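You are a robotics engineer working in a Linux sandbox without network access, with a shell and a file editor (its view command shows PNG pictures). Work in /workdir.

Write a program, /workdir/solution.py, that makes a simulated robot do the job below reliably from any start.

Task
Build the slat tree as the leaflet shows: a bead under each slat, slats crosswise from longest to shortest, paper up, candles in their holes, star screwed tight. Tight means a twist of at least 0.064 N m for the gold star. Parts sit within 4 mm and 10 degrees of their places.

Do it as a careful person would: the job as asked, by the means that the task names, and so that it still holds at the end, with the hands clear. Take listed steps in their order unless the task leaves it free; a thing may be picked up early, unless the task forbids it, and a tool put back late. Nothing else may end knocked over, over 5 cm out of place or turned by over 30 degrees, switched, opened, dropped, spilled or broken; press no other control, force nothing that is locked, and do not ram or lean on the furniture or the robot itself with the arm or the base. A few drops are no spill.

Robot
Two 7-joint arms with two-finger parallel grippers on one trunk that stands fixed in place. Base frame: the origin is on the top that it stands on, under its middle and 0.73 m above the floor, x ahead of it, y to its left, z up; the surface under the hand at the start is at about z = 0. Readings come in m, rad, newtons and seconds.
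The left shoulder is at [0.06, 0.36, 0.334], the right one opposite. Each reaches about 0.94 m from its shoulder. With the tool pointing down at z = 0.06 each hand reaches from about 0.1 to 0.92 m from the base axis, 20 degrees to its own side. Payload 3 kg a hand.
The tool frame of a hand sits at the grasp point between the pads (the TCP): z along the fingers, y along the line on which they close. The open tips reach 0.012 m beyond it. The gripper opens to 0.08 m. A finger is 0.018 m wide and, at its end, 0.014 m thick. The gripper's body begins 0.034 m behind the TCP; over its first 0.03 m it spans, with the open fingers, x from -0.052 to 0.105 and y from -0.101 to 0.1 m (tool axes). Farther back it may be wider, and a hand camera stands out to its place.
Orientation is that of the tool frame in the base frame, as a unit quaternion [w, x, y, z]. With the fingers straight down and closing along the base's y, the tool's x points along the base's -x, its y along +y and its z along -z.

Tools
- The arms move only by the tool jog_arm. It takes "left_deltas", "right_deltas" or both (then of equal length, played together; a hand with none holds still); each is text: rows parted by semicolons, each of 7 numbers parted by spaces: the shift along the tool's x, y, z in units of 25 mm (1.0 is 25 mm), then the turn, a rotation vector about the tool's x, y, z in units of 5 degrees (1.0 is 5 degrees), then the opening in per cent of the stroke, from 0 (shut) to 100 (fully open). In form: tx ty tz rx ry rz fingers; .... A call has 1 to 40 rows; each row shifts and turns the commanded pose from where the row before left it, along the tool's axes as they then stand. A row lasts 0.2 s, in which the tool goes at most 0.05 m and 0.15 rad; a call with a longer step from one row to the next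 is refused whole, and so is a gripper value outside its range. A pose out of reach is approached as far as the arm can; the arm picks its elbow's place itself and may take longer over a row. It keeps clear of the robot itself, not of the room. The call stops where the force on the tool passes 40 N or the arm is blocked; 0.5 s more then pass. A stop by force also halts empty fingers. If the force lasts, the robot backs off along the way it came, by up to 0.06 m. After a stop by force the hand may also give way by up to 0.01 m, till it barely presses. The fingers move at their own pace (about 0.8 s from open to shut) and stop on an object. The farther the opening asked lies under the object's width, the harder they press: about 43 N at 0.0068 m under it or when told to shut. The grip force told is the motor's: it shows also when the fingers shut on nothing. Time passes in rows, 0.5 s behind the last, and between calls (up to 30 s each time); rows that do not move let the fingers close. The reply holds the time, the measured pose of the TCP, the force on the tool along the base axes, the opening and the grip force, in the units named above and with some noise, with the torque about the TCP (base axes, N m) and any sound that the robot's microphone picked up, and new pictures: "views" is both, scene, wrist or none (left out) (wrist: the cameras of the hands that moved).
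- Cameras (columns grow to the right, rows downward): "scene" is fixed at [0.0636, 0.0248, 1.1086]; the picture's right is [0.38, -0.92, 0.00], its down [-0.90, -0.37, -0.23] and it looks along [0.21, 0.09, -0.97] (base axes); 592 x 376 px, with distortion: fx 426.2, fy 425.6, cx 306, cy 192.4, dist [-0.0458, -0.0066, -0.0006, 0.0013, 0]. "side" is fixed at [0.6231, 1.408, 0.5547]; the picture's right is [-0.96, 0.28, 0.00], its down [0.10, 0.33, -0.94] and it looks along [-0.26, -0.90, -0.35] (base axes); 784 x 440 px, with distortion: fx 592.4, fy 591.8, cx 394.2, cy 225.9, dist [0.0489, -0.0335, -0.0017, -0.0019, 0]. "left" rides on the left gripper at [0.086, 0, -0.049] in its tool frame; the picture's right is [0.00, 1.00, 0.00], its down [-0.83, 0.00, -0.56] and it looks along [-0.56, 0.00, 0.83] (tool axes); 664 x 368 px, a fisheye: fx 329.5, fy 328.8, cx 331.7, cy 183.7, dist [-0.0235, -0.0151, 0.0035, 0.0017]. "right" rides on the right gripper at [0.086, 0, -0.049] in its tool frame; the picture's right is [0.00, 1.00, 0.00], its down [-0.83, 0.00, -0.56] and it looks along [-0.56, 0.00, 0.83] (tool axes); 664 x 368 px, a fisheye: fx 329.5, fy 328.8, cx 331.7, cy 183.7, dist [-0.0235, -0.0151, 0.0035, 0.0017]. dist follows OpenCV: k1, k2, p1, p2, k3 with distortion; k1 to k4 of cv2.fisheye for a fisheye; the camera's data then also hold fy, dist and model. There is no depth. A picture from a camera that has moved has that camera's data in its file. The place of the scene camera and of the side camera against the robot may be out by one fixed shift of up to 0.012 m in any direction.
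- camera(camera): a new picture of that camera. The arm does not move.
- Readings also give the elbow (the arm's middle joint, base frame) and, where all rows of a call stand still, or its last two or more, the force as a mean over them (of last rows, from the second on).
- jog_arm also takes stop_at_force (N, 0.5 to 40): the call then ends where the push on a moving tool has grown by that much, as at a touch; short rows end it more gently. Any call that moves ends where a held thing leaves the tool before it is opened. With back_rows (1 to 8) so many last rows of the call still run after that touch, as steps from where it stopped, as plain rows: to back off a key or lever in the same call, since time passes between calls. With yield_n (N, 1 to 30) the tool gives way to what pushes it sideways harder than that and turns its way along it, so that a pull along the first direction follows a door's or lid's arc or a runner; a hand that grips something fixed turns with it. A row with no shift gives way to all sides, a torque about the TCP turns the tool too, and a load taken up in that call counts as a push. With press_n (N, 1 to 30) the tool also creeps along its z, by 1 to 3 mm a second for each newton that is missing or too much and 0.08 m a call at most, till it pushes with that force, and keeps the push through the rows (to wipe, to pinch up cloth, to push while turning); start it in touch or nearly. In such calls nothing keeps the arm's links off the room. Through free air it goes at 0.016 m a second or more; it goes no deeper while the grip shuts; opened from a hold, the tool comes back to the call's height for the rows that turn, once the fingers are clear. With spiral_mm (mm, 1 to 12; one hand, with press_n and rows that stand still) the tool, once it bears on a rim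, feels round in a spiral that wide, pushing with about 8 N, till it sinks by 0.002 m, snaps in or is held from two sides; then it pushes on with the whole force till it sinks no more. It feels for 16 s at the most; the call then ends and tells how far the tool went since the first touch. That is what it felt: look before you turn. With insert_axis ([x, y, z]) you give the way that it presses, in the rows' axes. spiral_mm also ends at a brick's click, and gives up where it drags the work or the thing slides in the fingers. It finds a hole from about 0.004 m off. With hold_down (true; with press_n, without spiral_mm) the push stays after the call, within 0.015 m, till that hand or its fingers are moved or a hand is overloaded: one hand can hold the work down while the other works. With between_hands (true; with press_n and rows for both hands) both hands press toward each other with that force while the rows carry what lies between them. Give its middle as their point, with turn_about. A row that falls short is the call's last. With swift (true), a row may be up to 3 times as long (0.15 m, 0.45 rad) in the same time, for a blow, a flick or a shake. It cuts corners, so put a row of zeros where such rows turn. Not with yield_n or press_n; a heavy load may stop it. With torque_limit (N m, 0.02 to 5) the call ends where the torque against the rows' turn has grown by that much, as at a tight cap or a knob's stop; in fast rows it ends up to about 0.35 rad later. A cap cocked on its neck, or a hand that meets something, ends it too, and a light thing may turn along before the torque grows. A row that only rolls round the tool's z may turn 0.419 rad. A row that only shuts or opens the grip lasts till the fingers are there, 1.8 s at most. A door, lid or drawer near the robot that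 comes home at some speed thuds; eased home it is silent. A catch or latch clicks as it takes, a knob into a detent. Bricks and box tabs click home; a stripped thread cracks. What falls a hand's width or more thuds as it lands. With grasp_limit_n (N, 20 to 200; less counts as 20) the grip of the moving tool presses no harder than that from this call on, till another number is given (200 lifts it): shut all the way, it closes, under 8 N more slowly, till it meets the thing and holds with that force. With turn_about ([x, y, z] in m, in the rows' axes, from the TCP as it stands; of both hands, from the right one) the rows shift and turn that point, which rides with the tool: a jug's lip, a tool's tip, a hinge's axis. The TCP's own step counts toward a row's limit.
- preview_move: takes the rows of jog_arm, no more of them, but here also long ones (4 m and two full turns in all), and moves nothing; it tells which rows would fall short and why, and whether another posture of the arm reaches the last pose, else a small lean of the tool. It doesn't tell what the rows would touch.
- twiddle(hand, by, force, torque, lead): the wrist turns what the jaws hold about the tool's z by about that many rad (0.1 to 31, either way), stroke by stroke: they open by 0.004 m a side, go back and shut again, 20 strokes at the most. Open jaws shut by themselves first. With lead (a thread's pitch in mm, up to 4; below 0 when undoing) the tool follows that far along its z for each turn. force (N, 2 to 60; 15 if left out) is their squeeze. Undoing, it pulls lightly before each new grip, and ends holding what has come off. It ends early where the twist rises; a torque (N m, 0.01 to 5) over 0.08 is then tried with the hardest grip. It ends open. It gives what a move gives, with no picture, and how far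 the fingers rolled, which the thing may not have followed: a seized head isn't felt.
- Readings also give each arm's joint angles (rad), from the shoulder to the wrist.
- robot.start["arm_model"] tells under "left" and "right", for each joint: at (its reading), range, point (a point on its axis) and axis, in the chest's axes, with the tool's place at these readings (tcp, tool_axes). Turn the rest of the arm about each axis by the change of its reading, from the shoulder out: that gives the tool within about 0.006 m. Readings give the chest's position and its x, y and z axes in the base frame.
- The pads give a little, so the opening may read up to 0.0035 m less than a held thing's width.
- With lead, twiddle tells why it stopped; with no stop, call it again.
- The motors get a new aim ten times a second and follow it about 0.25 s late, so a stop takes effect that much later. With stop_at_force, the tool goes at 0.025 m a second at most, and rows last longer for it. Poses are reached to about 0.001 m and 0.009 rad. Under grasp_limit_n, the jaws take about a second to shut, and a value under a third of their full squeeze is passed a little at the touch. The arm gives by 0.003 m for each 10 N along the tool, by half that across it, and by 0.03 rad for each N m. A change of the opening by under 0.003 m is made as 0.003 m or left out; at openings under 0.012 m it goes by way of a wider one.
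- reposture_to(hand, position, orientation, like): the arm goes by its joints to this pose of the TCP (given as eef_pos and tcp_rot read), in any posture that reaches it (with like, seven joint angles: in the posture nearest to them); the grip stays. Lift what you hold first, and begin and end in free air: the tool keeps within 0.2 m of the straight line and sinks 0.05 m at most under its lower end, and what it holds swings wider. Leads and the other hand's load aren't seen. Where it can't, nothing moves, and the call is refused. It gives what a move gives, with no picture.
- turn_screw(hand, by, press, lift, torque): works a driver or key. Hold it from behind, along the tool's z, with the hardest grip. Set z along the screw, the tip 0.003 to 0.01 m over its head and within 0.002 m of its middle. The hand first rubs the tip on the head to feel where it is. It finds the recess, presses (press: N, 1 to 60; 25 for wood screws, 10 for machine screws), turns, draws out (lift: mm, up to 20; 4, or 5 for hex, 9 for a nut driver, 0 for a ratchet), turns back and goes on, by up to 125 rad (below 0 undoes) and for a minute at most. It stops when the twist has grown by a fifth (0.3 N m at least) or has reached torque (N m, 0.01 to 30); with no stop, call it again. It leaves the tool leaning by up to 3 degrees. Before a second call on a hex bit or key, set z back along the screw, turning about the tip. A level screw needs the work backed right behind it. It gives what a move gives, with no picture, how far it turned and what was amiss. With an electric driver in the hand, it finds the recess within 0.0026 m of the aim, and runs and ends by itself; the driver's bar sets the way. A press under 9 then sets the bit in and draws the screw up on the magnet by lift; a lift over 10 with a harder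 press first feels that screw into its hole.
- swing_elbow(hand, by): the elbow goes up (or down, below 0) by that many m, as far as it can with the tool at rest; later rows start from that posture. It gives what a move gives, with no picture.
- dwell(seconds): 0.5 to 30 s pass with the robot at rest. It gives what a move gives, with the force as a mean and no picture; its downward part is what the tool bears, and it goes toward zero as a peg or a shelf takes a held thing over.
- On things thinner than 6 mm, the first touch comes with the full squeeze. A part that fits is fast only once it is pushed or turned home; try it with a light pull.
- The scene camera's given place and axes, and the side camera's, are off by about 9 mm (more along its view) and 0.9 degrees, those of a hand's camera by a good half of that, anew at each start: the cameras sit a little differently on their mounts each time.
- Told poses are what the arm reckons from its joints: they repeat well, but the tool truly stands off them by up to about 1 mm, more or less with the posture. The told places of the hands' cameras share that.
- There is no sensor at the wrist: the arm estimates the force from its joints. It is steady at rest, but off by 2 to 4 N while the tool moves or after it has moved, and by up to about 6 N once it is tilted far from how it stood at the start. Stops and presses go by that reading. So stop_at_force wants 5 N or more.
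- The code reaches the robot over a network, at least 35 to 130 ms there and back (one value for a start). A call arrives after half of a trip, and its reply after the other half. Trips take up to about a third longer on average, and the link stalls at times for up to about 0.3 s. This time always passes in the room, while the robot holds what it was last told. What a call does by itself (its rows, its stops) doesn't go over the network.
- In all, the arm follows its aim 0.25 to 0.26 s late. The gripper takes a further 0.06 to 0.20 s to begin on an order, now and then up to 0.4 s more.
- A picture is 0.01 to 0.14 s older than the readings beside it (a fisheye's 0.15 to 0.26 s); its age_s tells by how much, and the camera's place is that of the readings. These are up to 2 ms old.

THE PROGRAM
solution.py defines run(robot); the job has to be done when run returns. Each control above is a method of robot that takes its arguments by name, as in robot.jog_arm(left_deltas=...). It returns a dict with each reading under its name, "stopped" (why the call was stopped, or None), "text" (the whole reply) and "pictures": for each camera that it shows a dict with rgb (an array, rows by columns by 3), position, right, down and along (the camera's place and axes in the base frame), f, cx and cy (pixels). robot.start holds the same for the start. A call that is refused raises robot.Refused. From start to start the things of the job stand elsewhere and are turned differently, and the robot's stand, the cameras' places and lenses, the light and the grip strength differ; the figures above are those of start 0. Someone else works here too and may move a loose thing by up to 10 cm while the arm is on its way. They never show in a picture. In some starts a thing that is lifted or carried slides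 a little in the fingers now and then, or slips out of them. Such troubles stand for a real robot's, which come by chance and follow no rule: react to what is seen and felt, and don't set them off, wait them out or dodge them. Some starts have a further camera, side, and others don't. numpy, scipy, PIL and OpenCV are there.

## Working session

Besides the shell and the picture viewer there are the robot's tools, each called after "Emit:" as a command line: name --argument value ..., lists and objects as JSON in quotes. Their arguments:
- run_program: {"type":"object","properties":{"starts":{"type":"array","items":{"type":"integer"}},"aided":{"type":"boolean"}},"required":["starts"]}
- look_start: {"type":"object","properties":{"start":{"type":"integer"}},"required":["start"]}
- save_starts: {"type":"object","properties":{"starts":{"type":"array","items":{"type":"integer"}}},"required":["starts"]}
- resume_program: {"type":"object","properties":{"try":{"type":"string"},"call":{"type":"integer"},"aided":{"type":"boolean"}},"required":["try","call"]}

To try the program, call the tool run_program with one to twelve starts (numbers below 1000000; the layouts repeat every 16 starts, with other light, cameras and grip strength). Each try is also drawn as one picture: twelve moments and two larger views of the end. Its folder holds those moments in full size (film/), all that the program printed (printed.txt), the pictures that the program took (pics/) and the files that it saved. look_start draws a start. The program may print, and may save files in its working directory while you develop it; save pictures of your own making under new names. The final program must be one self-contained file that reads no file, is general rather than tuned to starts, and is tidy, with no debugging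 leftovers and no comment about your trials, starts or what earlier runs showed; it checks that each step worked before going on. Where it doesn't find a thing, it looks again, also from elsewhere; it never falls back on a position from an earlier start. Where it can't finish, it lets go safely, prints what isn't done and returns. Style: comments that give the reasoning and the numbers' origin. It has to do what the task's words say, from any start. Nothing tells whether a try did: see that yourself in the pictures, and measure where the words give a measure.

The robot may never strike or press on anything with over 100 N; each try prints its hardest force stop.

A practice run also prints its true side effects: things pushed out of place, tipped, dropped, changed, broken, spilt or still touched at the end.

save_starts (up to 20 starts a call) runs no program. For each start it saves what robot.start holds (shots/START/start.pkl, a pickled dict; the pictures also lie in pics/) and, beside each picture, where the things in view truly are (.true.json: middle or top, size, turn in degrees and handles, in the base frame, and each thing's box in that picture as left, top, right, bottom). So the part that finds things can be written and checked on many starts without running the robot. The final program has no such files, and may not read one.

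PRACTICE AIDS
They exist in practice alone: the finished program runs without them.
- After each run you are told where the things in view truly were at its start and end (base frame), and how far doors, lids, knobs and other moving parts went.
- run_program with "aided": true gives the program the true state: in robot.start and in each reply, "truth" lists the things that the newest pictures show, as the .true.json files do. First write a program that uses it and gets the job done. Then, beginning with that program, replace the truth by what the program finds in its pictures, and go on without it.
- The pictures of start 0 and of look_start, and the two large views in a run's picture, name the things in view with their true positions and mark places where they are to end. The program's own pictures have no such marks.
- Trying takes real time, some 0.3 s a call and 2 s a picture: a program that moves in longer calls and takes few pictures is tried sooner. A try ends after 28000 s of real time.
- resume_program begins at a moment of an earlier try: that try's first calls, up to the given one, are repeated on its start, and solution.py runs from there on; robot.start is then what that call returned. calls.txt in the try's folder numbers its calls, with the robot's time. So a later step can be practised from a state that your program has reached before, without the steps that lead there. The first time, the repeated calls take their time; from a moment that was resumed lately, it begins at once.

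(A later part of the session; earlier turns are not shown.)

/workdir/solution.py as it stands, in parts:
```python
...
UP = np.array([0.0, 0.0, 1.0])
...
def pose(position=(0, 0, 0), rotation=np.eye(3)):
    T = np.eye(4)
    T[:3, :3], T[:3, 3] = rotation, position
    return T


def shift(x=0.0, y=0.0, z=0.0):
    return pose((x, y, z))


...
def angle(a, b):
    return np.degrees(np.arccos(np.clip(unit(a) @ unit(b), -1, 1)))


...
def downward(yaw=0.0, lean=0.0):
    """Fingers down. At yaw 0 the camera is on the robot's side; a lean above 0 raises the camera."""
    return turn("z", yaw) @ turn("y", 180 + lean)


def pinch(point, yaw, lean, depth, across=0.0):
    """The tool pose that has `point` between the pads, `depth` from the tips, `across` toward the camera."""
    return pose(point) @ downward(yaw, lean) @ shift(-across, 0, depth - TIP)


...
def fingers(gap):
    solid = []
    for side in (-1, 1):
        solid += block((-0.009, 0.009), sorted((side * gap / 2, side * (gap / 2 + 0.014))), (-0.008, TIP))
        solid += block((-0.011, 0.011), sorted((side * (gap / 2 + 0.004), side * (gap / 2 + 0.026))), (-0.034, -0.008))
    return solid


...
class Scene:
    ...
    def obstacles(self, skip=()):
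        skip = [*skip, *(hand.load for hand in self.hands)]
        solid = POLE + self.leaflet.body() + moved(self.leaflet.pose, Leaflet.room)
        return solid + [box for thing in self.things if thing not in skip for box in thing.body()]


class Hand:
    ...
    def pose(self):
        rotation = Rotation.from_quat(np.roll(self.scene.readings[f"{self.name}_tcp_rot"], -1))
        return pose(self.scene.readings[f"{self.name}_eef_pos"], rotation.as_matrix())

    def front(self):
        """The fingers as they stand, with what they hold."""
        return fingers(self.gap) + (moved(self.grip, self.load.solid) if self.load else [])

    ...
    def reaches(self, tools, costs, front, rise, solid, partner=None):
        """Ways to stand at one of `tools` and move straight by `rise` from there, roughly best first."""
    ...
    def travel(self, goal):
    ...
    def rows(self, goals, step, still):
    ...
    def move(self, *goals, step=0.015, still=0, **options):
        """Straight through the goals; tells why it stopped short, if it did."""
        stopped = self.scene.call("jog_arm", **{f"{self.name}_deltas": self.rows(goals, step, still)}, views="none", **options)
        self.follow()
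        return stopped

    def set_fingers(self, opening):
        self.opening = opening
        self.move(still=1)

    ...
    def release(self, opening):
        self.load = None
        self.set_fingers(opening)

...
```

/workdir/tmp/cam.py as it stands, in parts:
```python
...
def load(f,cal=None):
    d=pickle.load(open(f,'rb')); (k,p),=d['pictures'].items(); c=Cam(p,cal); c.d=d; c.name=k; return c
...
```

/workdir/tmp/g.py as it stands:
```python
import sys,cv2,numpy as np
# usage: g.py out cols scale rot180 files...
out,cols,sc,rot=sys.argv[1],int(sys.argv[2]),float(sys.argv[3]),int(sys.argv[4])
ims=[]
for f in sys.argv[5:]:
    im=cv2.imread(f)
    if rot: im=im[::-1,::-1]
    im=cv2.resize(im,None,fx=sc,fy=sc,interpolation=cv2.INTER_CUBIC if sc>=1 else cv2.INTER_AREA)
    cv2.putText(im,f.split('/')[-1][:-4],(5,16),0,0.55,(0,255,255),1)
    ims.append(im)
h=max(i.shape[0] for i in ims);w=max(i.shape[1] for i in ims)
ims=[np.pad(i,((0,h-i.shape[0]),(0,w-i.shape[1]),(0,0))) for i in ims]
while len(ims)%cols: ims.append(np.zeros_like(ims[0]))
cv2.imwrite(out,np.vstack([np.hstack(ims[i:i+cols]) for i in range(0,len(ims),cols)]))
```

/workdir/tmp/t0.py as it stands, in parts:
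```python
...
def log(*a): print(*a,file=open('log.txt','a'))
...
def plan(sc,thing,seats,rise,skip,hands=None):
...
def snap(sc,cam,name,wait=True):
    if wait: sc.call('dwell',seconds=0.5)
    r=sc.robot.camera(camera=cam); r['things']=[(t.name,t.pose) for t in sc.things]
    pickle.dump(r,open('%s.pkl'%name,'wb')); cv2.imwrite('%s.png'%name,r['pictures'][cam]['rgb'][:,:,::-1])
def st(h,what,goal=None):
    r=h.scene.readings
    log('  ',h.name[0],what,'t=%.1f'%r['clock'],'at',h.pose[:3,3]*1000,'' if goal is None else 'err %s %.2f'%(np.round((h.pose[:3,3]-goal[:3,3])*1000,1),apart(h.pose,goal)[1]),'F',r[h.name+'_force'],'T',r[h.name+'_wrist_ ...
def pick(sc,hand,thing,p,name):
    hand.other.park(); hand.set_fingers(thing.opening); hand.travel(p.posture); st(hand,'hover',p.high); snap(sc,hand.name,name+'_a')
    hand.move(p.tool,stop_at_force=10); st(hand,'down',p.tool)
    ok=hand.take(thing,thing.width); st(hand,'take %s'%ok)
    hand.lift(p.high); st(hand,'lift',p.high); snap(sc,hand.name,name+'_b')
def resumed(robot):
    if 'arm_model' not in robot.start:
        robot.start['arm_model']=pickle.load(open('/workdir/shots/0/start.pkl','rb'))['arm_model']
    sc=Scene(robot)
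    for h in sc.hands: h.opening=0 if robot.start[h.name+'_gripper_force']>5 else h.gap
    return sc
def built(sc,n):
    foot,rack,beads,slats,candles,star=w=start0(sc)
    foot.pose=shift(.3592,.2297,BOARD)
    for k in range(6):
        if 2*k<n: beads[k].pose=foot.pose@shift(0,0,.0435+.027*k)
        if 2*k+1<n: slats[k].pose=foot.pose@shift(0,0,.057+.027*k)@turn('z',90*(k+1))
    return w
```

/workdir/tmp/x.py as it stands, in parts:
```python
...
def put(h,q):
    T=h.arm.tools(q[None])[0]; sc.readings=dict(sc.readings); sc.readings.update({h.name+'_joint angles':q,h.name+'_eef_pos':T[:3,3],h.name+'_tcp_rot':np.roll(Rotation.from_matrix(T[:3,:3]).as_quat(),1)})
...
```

View /workdir/tmp/a.png

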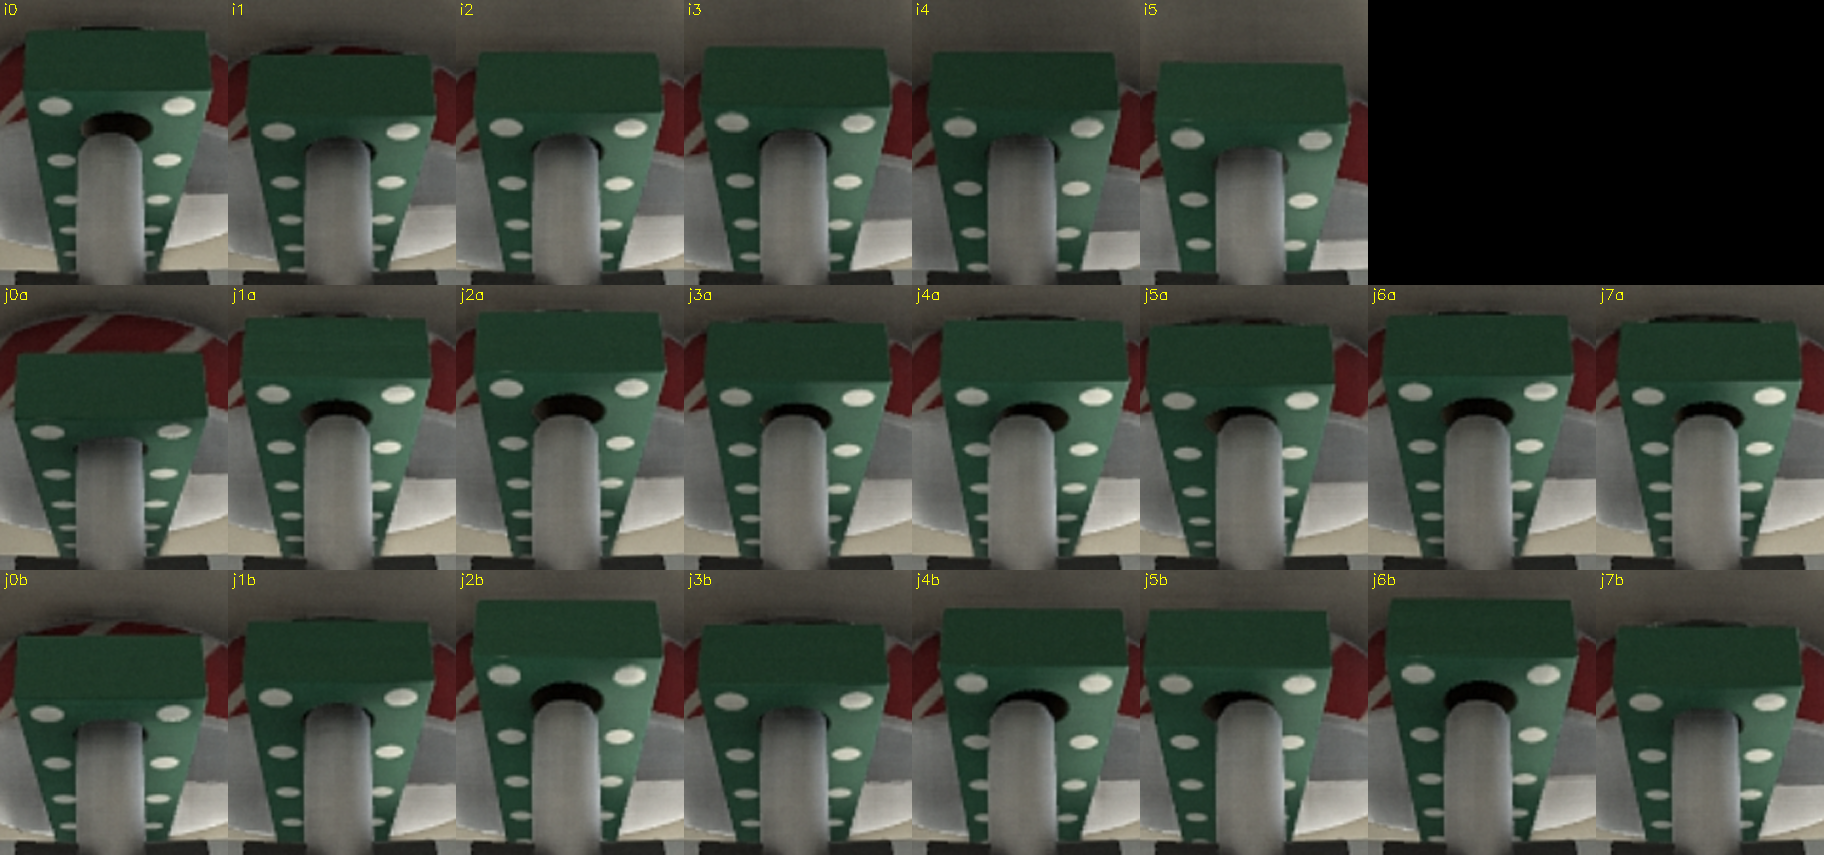

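```bash
cd /workdir
cat >> tmp/t0.py <<'E'
def meeting(sc,A,star):
    B=A.other
    tools=np.array([shift(x,y,z)@downward(B.side*90+d,-e) for x in (.36,.43,.3) for y in (0,.1,-.1) for z in (.38,) for d in (0,25,-25) for e in (45,30,60)])
    costs=[abs(angle(-T[:3,2],UP)-45)/30+abs(T[1,3])*3 for T in tools]
    G=np.array([pinch((0,0,.039),yaw,0,.007) for yaw in (0,180)])
    best=None
    for n,a in enumerate(A.reaches(tools,costs,A.front(),np.zeros(3),sc.obstacles())):
        S=a.tool@A.grip
        b=next(B.reaches(S@G,[0,0],fingers(.024),.07*S[:3,2],sc.obstacles(),partner=a.posture),None)
        if b and (best is None or a.cost+b.cost<best[0]): best=(a.cost+b.cost,a,b)
        if n>40 and best: break
    log('meeting',best[0],best[1].tool[:3,3],best[1].posture,best[2].posture,best[2].index)
    return best[1],best[2],G[best[2].index]
E
cat > tmp/t1.py <<'E'
def run(robot):
    sc=resumed(robot); foot,rack,beads,slats,candles,star=built(sc,12)
    L,R=sc.hands
    T,g=pickle.load(open('/workdir/runs/013_start0/put.pkl','rb'))
    T=shift(0,-.0005,0)@T
    for z in (.012,.005,-.005): R.move(shift(0,0,z)@T); st(R,'z',shift(0,0,z)@T)
    R.release(.022); snap(sc,'right','rel'); R.move(shift(0,0,.05)@T); snap(sc,'right','rel2')
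    candles[0].pose=slats[0].pose@shift(-.1,0,-.003)
    T=shift(0,-.03,.08)@T
    for name,zs,opt in (('10',(.01,0),{}),('4',(.004,0),{}),('slow',(.01,0),dict(step=.0025)),('f',(.01,0),dict(stop_at_force=8))):
        E=[]
        for i in range(6):
            A=shift(*np.random.uniform(-.002,.002,2))@T
            R.move(shift(0,0,.025)@A)
            e=[]
            for z in zs: R.move(shift(0,0,z)@A,**opt); e+=list((R.pose[:3,3]-A[:3,3]-z*UP)*1000)
            E.append(e)
        log(name); log(np.round(E,1))
    A,p,_=plan(sc,star,None,0,[]); B=A.other
    pick(sc,A,star,p,'st')
    a,b,G=meeting(sc,A,star)
    A.travel(a.posture); st(A,'meet',a.tool)
    B.set_fingers(.024); B.travel(b.posture); st(B,'meet',b.high); snap(sc,B.name,'h0'); snap(sc,'side','h0s')
    goal=star.pose@G
    log(robot.preview_move(**{B.name+'_deltas':B.rows([goal],.015,0)})['text'])
    B.move(goal@shift(0,0,-.03),stop_at_force=6); st(B,'near'); snap(sc,B.name,'h1')
    B.move(goal,stop_at_force=6); st(B,'at',goal); snap(sc,B.name,'h2'); snap(sc,'side','h2s'); snap(sc,A.name,'h2a')
    pickle.dump((A.name,G),open('G.pkl','wb'))
E
cat src/*.py tmp/t0.py tmp/t1.py > solution.py
```

```text
(no output)
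```

Emit:
resume_program --try "013_start0" --call 309

```text
start 0: the program ran to its end; ended at 571 s after 112 calls; force stops 0; side effects: st star is still touched; picture: runs/015_start0/film.png
truly, at the start (base frame, m): red spacer bead middle [0.317, 0.059, 0.017], turned -56.0 degrees; longest tree slat middle [0.374, 0.5, 0.015], turned -90.0 degrees; red spacer bead middle [0.173, 0.044, 0.012], turned 54.0 degrees; extra long tree slat middle [0.173, 0.491, 0.013], turned 82.0 degrees; red spacer bead middle [0.389, 0.136, 0.017], turned 84.0 degrees; long tree slat middle [0.439, 0.49, 0.015], turned -90.0 degrees; red spacer bead middle [0.175, 0.149, 0.013], turned -88.0 degrees; medium tree slat middle [0.322, 0.551, 0.015], turned -97.0 degrees; red spacer bead middle [0.25, -0.069, 0.017], turned -70.0 degrees; short tree slat middle [0.265, -0.199, 0.015], turned 127.0 degrees; red spacer bead middle [0.48, 0.111, 0.017], turned -25.0 degrees; shortest tree slat middle [0.53, 0.531, 0.015], turned 132.0 degrees; wooden peg candle middle [0.404, 0.07, 0.034], turned -90.0 degrees; wooden peg candle middle [0.404, 0.028, 0.034], turned -90.0 degrees; wooden peg candle middle [0.404, -0.014, 0.034], turned -90.0 degrees; wooden peg candle middle [0.404, -0.056, 0.034], turned -90.0 degrees
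truly, at the end (base frame, m): red spacer bead middle [0.36, 0.23, 0.079], turned -87.0 degrees; longest tree slat middle [0.359, 0.23, 0.066], turned -90.0 degrees; red spacer bead middle [0.36, 0.23, 0.16], turned -39.0 degrees; extra long tree slat middle [0.359, 0.23, 0.093], turned 0.0 degrees; long tree slat middle [0.359, 0.23, 0.119], turned 90.0 degrees; red spacer bead middle [0.359, 0.231, 0.133], turned -82.0 degrees; medium tree slat middle [0.359, 0.23, 0.146], turned 180.0 degrees; red spacer bead middle [0.359, 0.231, 0.187], turned -100.0 degrees; short tree slat middle [0.359, 0.231, 0.173], turned -90.0 degrees; shortest tree slat middle [0.359, 0.23, 0.2], turned 180.0 degrees; wooden peg candle middle [0.359, 0.129, 0.09], turned -60.0 degrees; wooden peg candle middle [0.404, 0.028, 0.034], turned -90.0 degrees; wooden peg candle middle [0.404, -0.014, 0.034], turned -90.0 degrees; wooden peg candle middle [0.404, -0.056, 0.034], turned -90.0 degrees; wooden peg candle middle [0.404, -0.098, 0.034], turned -90.0 degrees; wooden peg candle middle [0.404, -0.14, 0.034], turned -90.0 degrees
```

```bash
cd /workdir && cut -c1-250 runs/015_start0/log.txt; tail -1 runs/015_start0/calls.txt; python3 tmp/g.py tmp/a.png 3 0.8 0 runs/015_start0/{rel,st_a,st_b,h0,h1,h2,h0s,h2s,h2a}.png
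```

```text
   r z t=447.3 at [359.5 127.3 120. ] err [ 0.3 -0.   0.4] 0.14 F [1.2, -0.5, 0.2] T [0.17, 0.1, -0.05] gap 0.0099  
   r z t=448.1 at [360.1 126.7 112.7] err [ 0.9 -0.6  0.1] 0.40 F [1.5, -0.7, 1.0] T [0.11, 0.15, 0.1] gap 0.0099  
   r z t=448.8 at [359.  127.  102.7] err [-0.2 -0.3  0.1] 0.33 F [0.7, -2.6, 1.5] T [0.04, 0.04, 0.04] gap 0.0099  
10
[[ 0.4  0.8 -0.  -1.  -0.8  1.1]
 [ 0.2  0.4 -0.5  0.3 -0.3  0.4]
 [-0.4  0.1  0.1 -0.3  0.1 -0.3]
 [ 0.1  0.3 -0.7  0.6 -0.1  0.3]
 [-0.6  0.5 -0.7  0.1 -0.1  0.9]
 [-0.3  0.6 -0.   0.5 -0.2 -0.1]]
4
[[-0.  -0.4 -0.3 -0.  -0.1 -0. ]
 [ 0.9 -0.4 -0.  -0.2 -0.4  0.2]
 [-0.1  0.2  0.1  0.1  0.1  0.1]
 [-0.2 -0.1 -0.5  0.1 -0.2  0.7]
 [-0.   0.9 -0.   0.4  0.1 -0.2]
 [-0.5  0.6 -0.3 -0.2  0.2  0.6]]
slow
[[ 0.1  0.3 -0.2  0.1  0.2  1.2]
 [-0.2  0.4  0.6 -0.   0.5 -0.1]
 [ 0.3 -0.5 -0.1  0.2 -0.3  0.5]
 [-0.2  1.1  0.2  0.5 -0.6 -0.1]
 [ 0.2 -0.1 -0.8  0.1  0.   0.8]
 [-0.3  1.2 -0.3  0.7 -0.7  0.4]]
f
[[ 0.4  0.3 -0.2 -0.4 -0.5  0.6]
 [-0.3  0.3 -0.1  0.5 -0.8 -0.2]
 [ 0.3  0.  -0.4 -0.1 -0.3  0.2]
 [-0.2  0.3 -0.1 -0.3  0.3  0.6]
 [ 0.3  0.4  0.2 -0.7 -0.3 -0.7]
 [-0.3  0.4 -0.3 -0.1 -0.2  0.1]]
star left n 0 pick 2.69 (0.60) put 2.69 yaw -111 -111 lean 8 [ 0.6904  0.752   0.1639  1.5932 -0.2089  0.9468 -0.9732] 0.1s
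star right n 0 pick 3.06 (0.60) put 3.06 yaw -111 -111 lean 8 [ 0.933   0.3912 -0.4442  2.3194  0.6394  0.5297  1.8798] 0.1s
   l hover t=543.4 at [ 518.1 -126.4   86.1] err [ 0.3 -0.1  0. ] 0.32 F [1.0, 0.2, 0.3] T [-0.16, 0.16, 0.03] gap 0.0364  
   l down t=547.5 at [ 512.5 -124.2   26.6] err [-0.1  0.2  0.3] 0.34 F [0.1, -0.3, -0.2] T [-0.02, 0.14, 0.13] gap 0.0364  
   l take True t=548.7 at [ 512.7 -124.1   26.6]  F [0.0, -0.7, 0.8] T [0.0, 0.13, 0.17] gap 0.0207  
   l lift t=550.1 at [ 517.3 -125.4   85.8] err [-0.5  0.9 -0.3] 0.20 F [1.0, -1.1, 0.2] T [0.05, 0.31, 0.05] gap 0.0207  
meeting 2.1869254186634617 [0.43 0.   0.38] [ 1.0309 -0.3695 -0.2166  2.5781  0.7458  0.2342 -1.0061] [ 0.4516 -0.2042 -0.1081  2.0835  0.7659  1.4185 -0.2817] 0
   l meet t=556.2 at [430.1   0.1 379.5] err [ 0.1  0.1 -0.5] 0.39 F [0.0, -0.7, 0.0] T [0.06, -0.07, 0.15] gap 0.0207  
   r meet t=559.5 at [466.6 -74.8 457.6] err [0.2 0.8 0.5] 0.16 F [2.0, -0.3, 1.3] T [0.09, 0.03, 0.03] gap 0.0248  
every row is in reach
   r near t=564.1 at [453.6 -50.8 427.2]  F [2.9, 0.0, 1.2] T [0.09, 0.19, 0.12] gap 0.0248  
   r at t=567.1 at [445.8 -30.8 406.6] err [ 0.5  0.4 -0.1] 0.43 F [3.4, -0.5, 0.8] T [0.13, 0.17, 0.16] gap 0.0248  
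420 570.6 s camera
```

View /workdir/tmp/a.png

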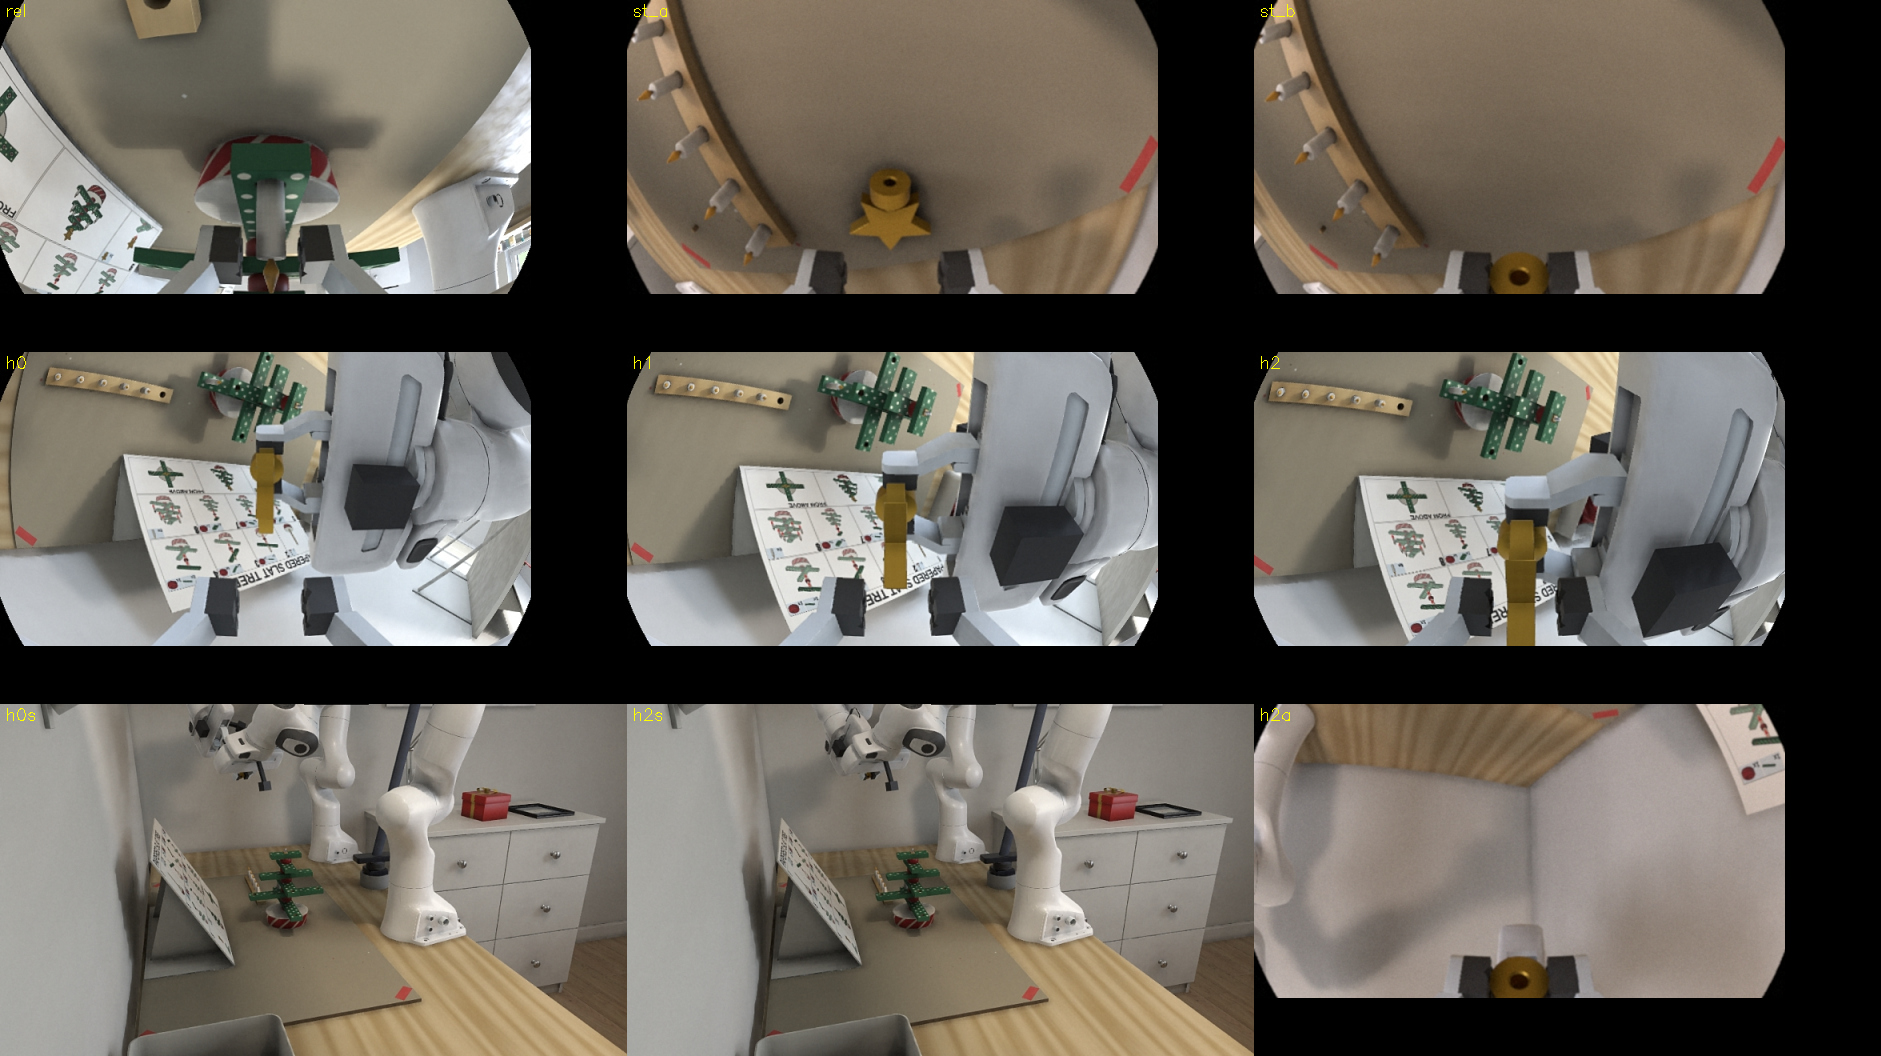

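```bash
cd /workdir; ls -la . src tmp runs | head -150; wc src/*.py tmp/*.py
```

```text
.:
total 72
drwxr-xr-x  8 agent agent  4096 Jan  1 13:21 .
drwxr-xr-x 22 root  root   4096 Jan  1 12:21 ..
drwxr-xr-x  2 agent agent  4096 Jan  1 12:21 pics
drwxr-xr-x 16 agent agent  4096 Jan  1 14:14 runs
drwxr-xr-x 18 agent agent  4096 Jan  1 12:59 shots
-rw-r--r--  1 agent agent 34998 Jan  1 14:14 solution.py
drwxr-xr-x  2 agent agent  4096 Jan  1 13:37 src
drwxr-xr-x  3 agent agent  4096 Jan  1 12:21 start0
drwxr-xr-x  2 agent agent  4096 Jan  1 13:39 tmp

runs:
total 64
drwxr-xr-x 16 agent agent 4096 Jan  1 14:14 .
drwxr-xr-x  8 agent agent 4096 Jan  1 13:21 ..
drwxr-xr-x  4 agent agent 4096 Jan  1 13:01 002_start0
drwxr-xr-x  4 agent agent 4096 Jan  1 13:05 003_start0
drwxr-xr-x  4 agent agent 4096 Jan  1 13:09 004_start0
drwxr-xr-x  4 agent agent 4096 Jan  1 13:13 005_start0
drwxr-xr-x  4 agent agent 4096 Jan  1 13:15 006_start0
drwxr-xr-x  4 agent agent 4096 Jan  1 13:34 007_start0
drwxr-xr-x  4 agent agent 4096 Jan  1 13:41 008_start0
drwxr-xr-x  4 agent agent 4096 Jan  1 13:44 009_start0
drwxr-xr-x  4 agent agent 4096 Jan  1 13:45 010_start0
drwxr-xr-x  3 agent agent 4096 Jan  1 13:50 011_start0
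drwxr-xr-x  4 agent agent 4096 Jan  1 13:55 012_start0
drwxr-xr-x  4 agent agent 4096 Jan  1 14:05 013_start0
drwxr-xr-x  4 agent agent 4096 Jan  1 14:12 014_start0
drwxr-xr-x  4 agent agent 4096 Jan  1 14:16 015_start0

src:
total 52
drwxr-xr-x 2 agent agent  4096 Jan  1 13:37 .
drwxr-xr-x 8 agent agent  4096 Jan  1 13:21 ..
-rw-r--r-- 1 agent agent   279 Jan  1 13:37 00_head.py
-rw-r--r-- 1 agent agent  4832 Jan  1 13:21 10_geometry.py
-rw-r--r-- 1 agent agent  5069 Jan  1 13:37 20_things.py
-rw-r--r-- 1 agent agent  6581 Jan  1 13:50 40_arm.py
-rw-r--r-- 1 agent agent 12373 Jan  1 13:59 50_motion.py

tmp:
total 17840
drwxr-xr-x 2 agent agent    4096 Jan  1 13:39 .
drwxr-xr-x 8 agent agent    4096 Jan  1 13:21 ..
-rw-r--r-- 1 agent agent 2172891 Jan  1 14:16 a.png
-rw-r--r-- 1 agent agent 4369404 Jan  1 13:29 b.png
-rw-r--r-- 1 agent agent    3262 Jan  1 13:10 ba0.py
-rw-r--r-- 1 agent agent   11780 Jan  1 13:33 base.py
-rw-r--r-- 1 agent agent     176 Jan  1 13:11 cal0L.npy
-rw-r--r-- 1 agent agent    2597 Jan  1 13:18 cam.py
-rw-r--r-- 1 agent agent     770 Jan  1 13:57 dbg.py
-rw-r--r-- 1 agent agent     695 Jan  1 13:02 g.py
-rw-r--r-- 1 agent agent    4448 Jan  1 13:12 lib0.py
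-rw-r--r-- 1 agent agent 3014875 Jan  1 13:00 m0.png
-rw-r--r-- 1 agent agent 2943094 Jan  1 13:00 m1.png
-rw-r--r-- 1 agent agent 2790609 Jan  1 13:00 m2.png
-rw-r--r-- 1 agent agent 2849955 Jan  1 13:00 m3.png
-rw-r--r-- 1 agent agent     658 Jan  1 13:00 mont.py
-rw-r--r-- 1 agent agent    1848 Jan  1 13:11 rod.py
-rw-r--r-- 1 agent agent    4362 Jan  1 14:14 t0.py
-rw-r--r-- 1 agent agent     749 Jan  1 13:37 t0off.py
-rw-r--r-- 1 agent agent    1502 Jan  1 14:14 t1.py
-rw-r--r-- 1 agent agent     774 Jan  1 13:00 tr.py
-rw-r--r-- 1 agent agent   33160 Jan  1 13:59 x.py
   12    36   279 src/00_head.py
  128   634  4832 src/10_geometry.py
  119   715  5069 src/20_things.py
  112   902  6581 src/40_arm.py
  249  1346 12373 src/50_motion.py
   62   196  3262 tmp/ba0.py
  255  1589 11780 tmp/base.py
   45   136  2597 tmp/cam.py
   15    42   770 tmp/dbg.py
   14    51   695 tmp/g.py
   88   258  4448 tmp/lib0.py
   11    22   658 tmp/mont.py
   31   112  1848 tmp/rod.py
   66   219  4362 tmp/t0.py
   14    42   749 tmp/t0off.py
   28    62  1502 tmp/t1.py
   16    60   774 tmp/tr.py
  681  3820 33160 tmp/x.py
 1946 10242 95739 total
```

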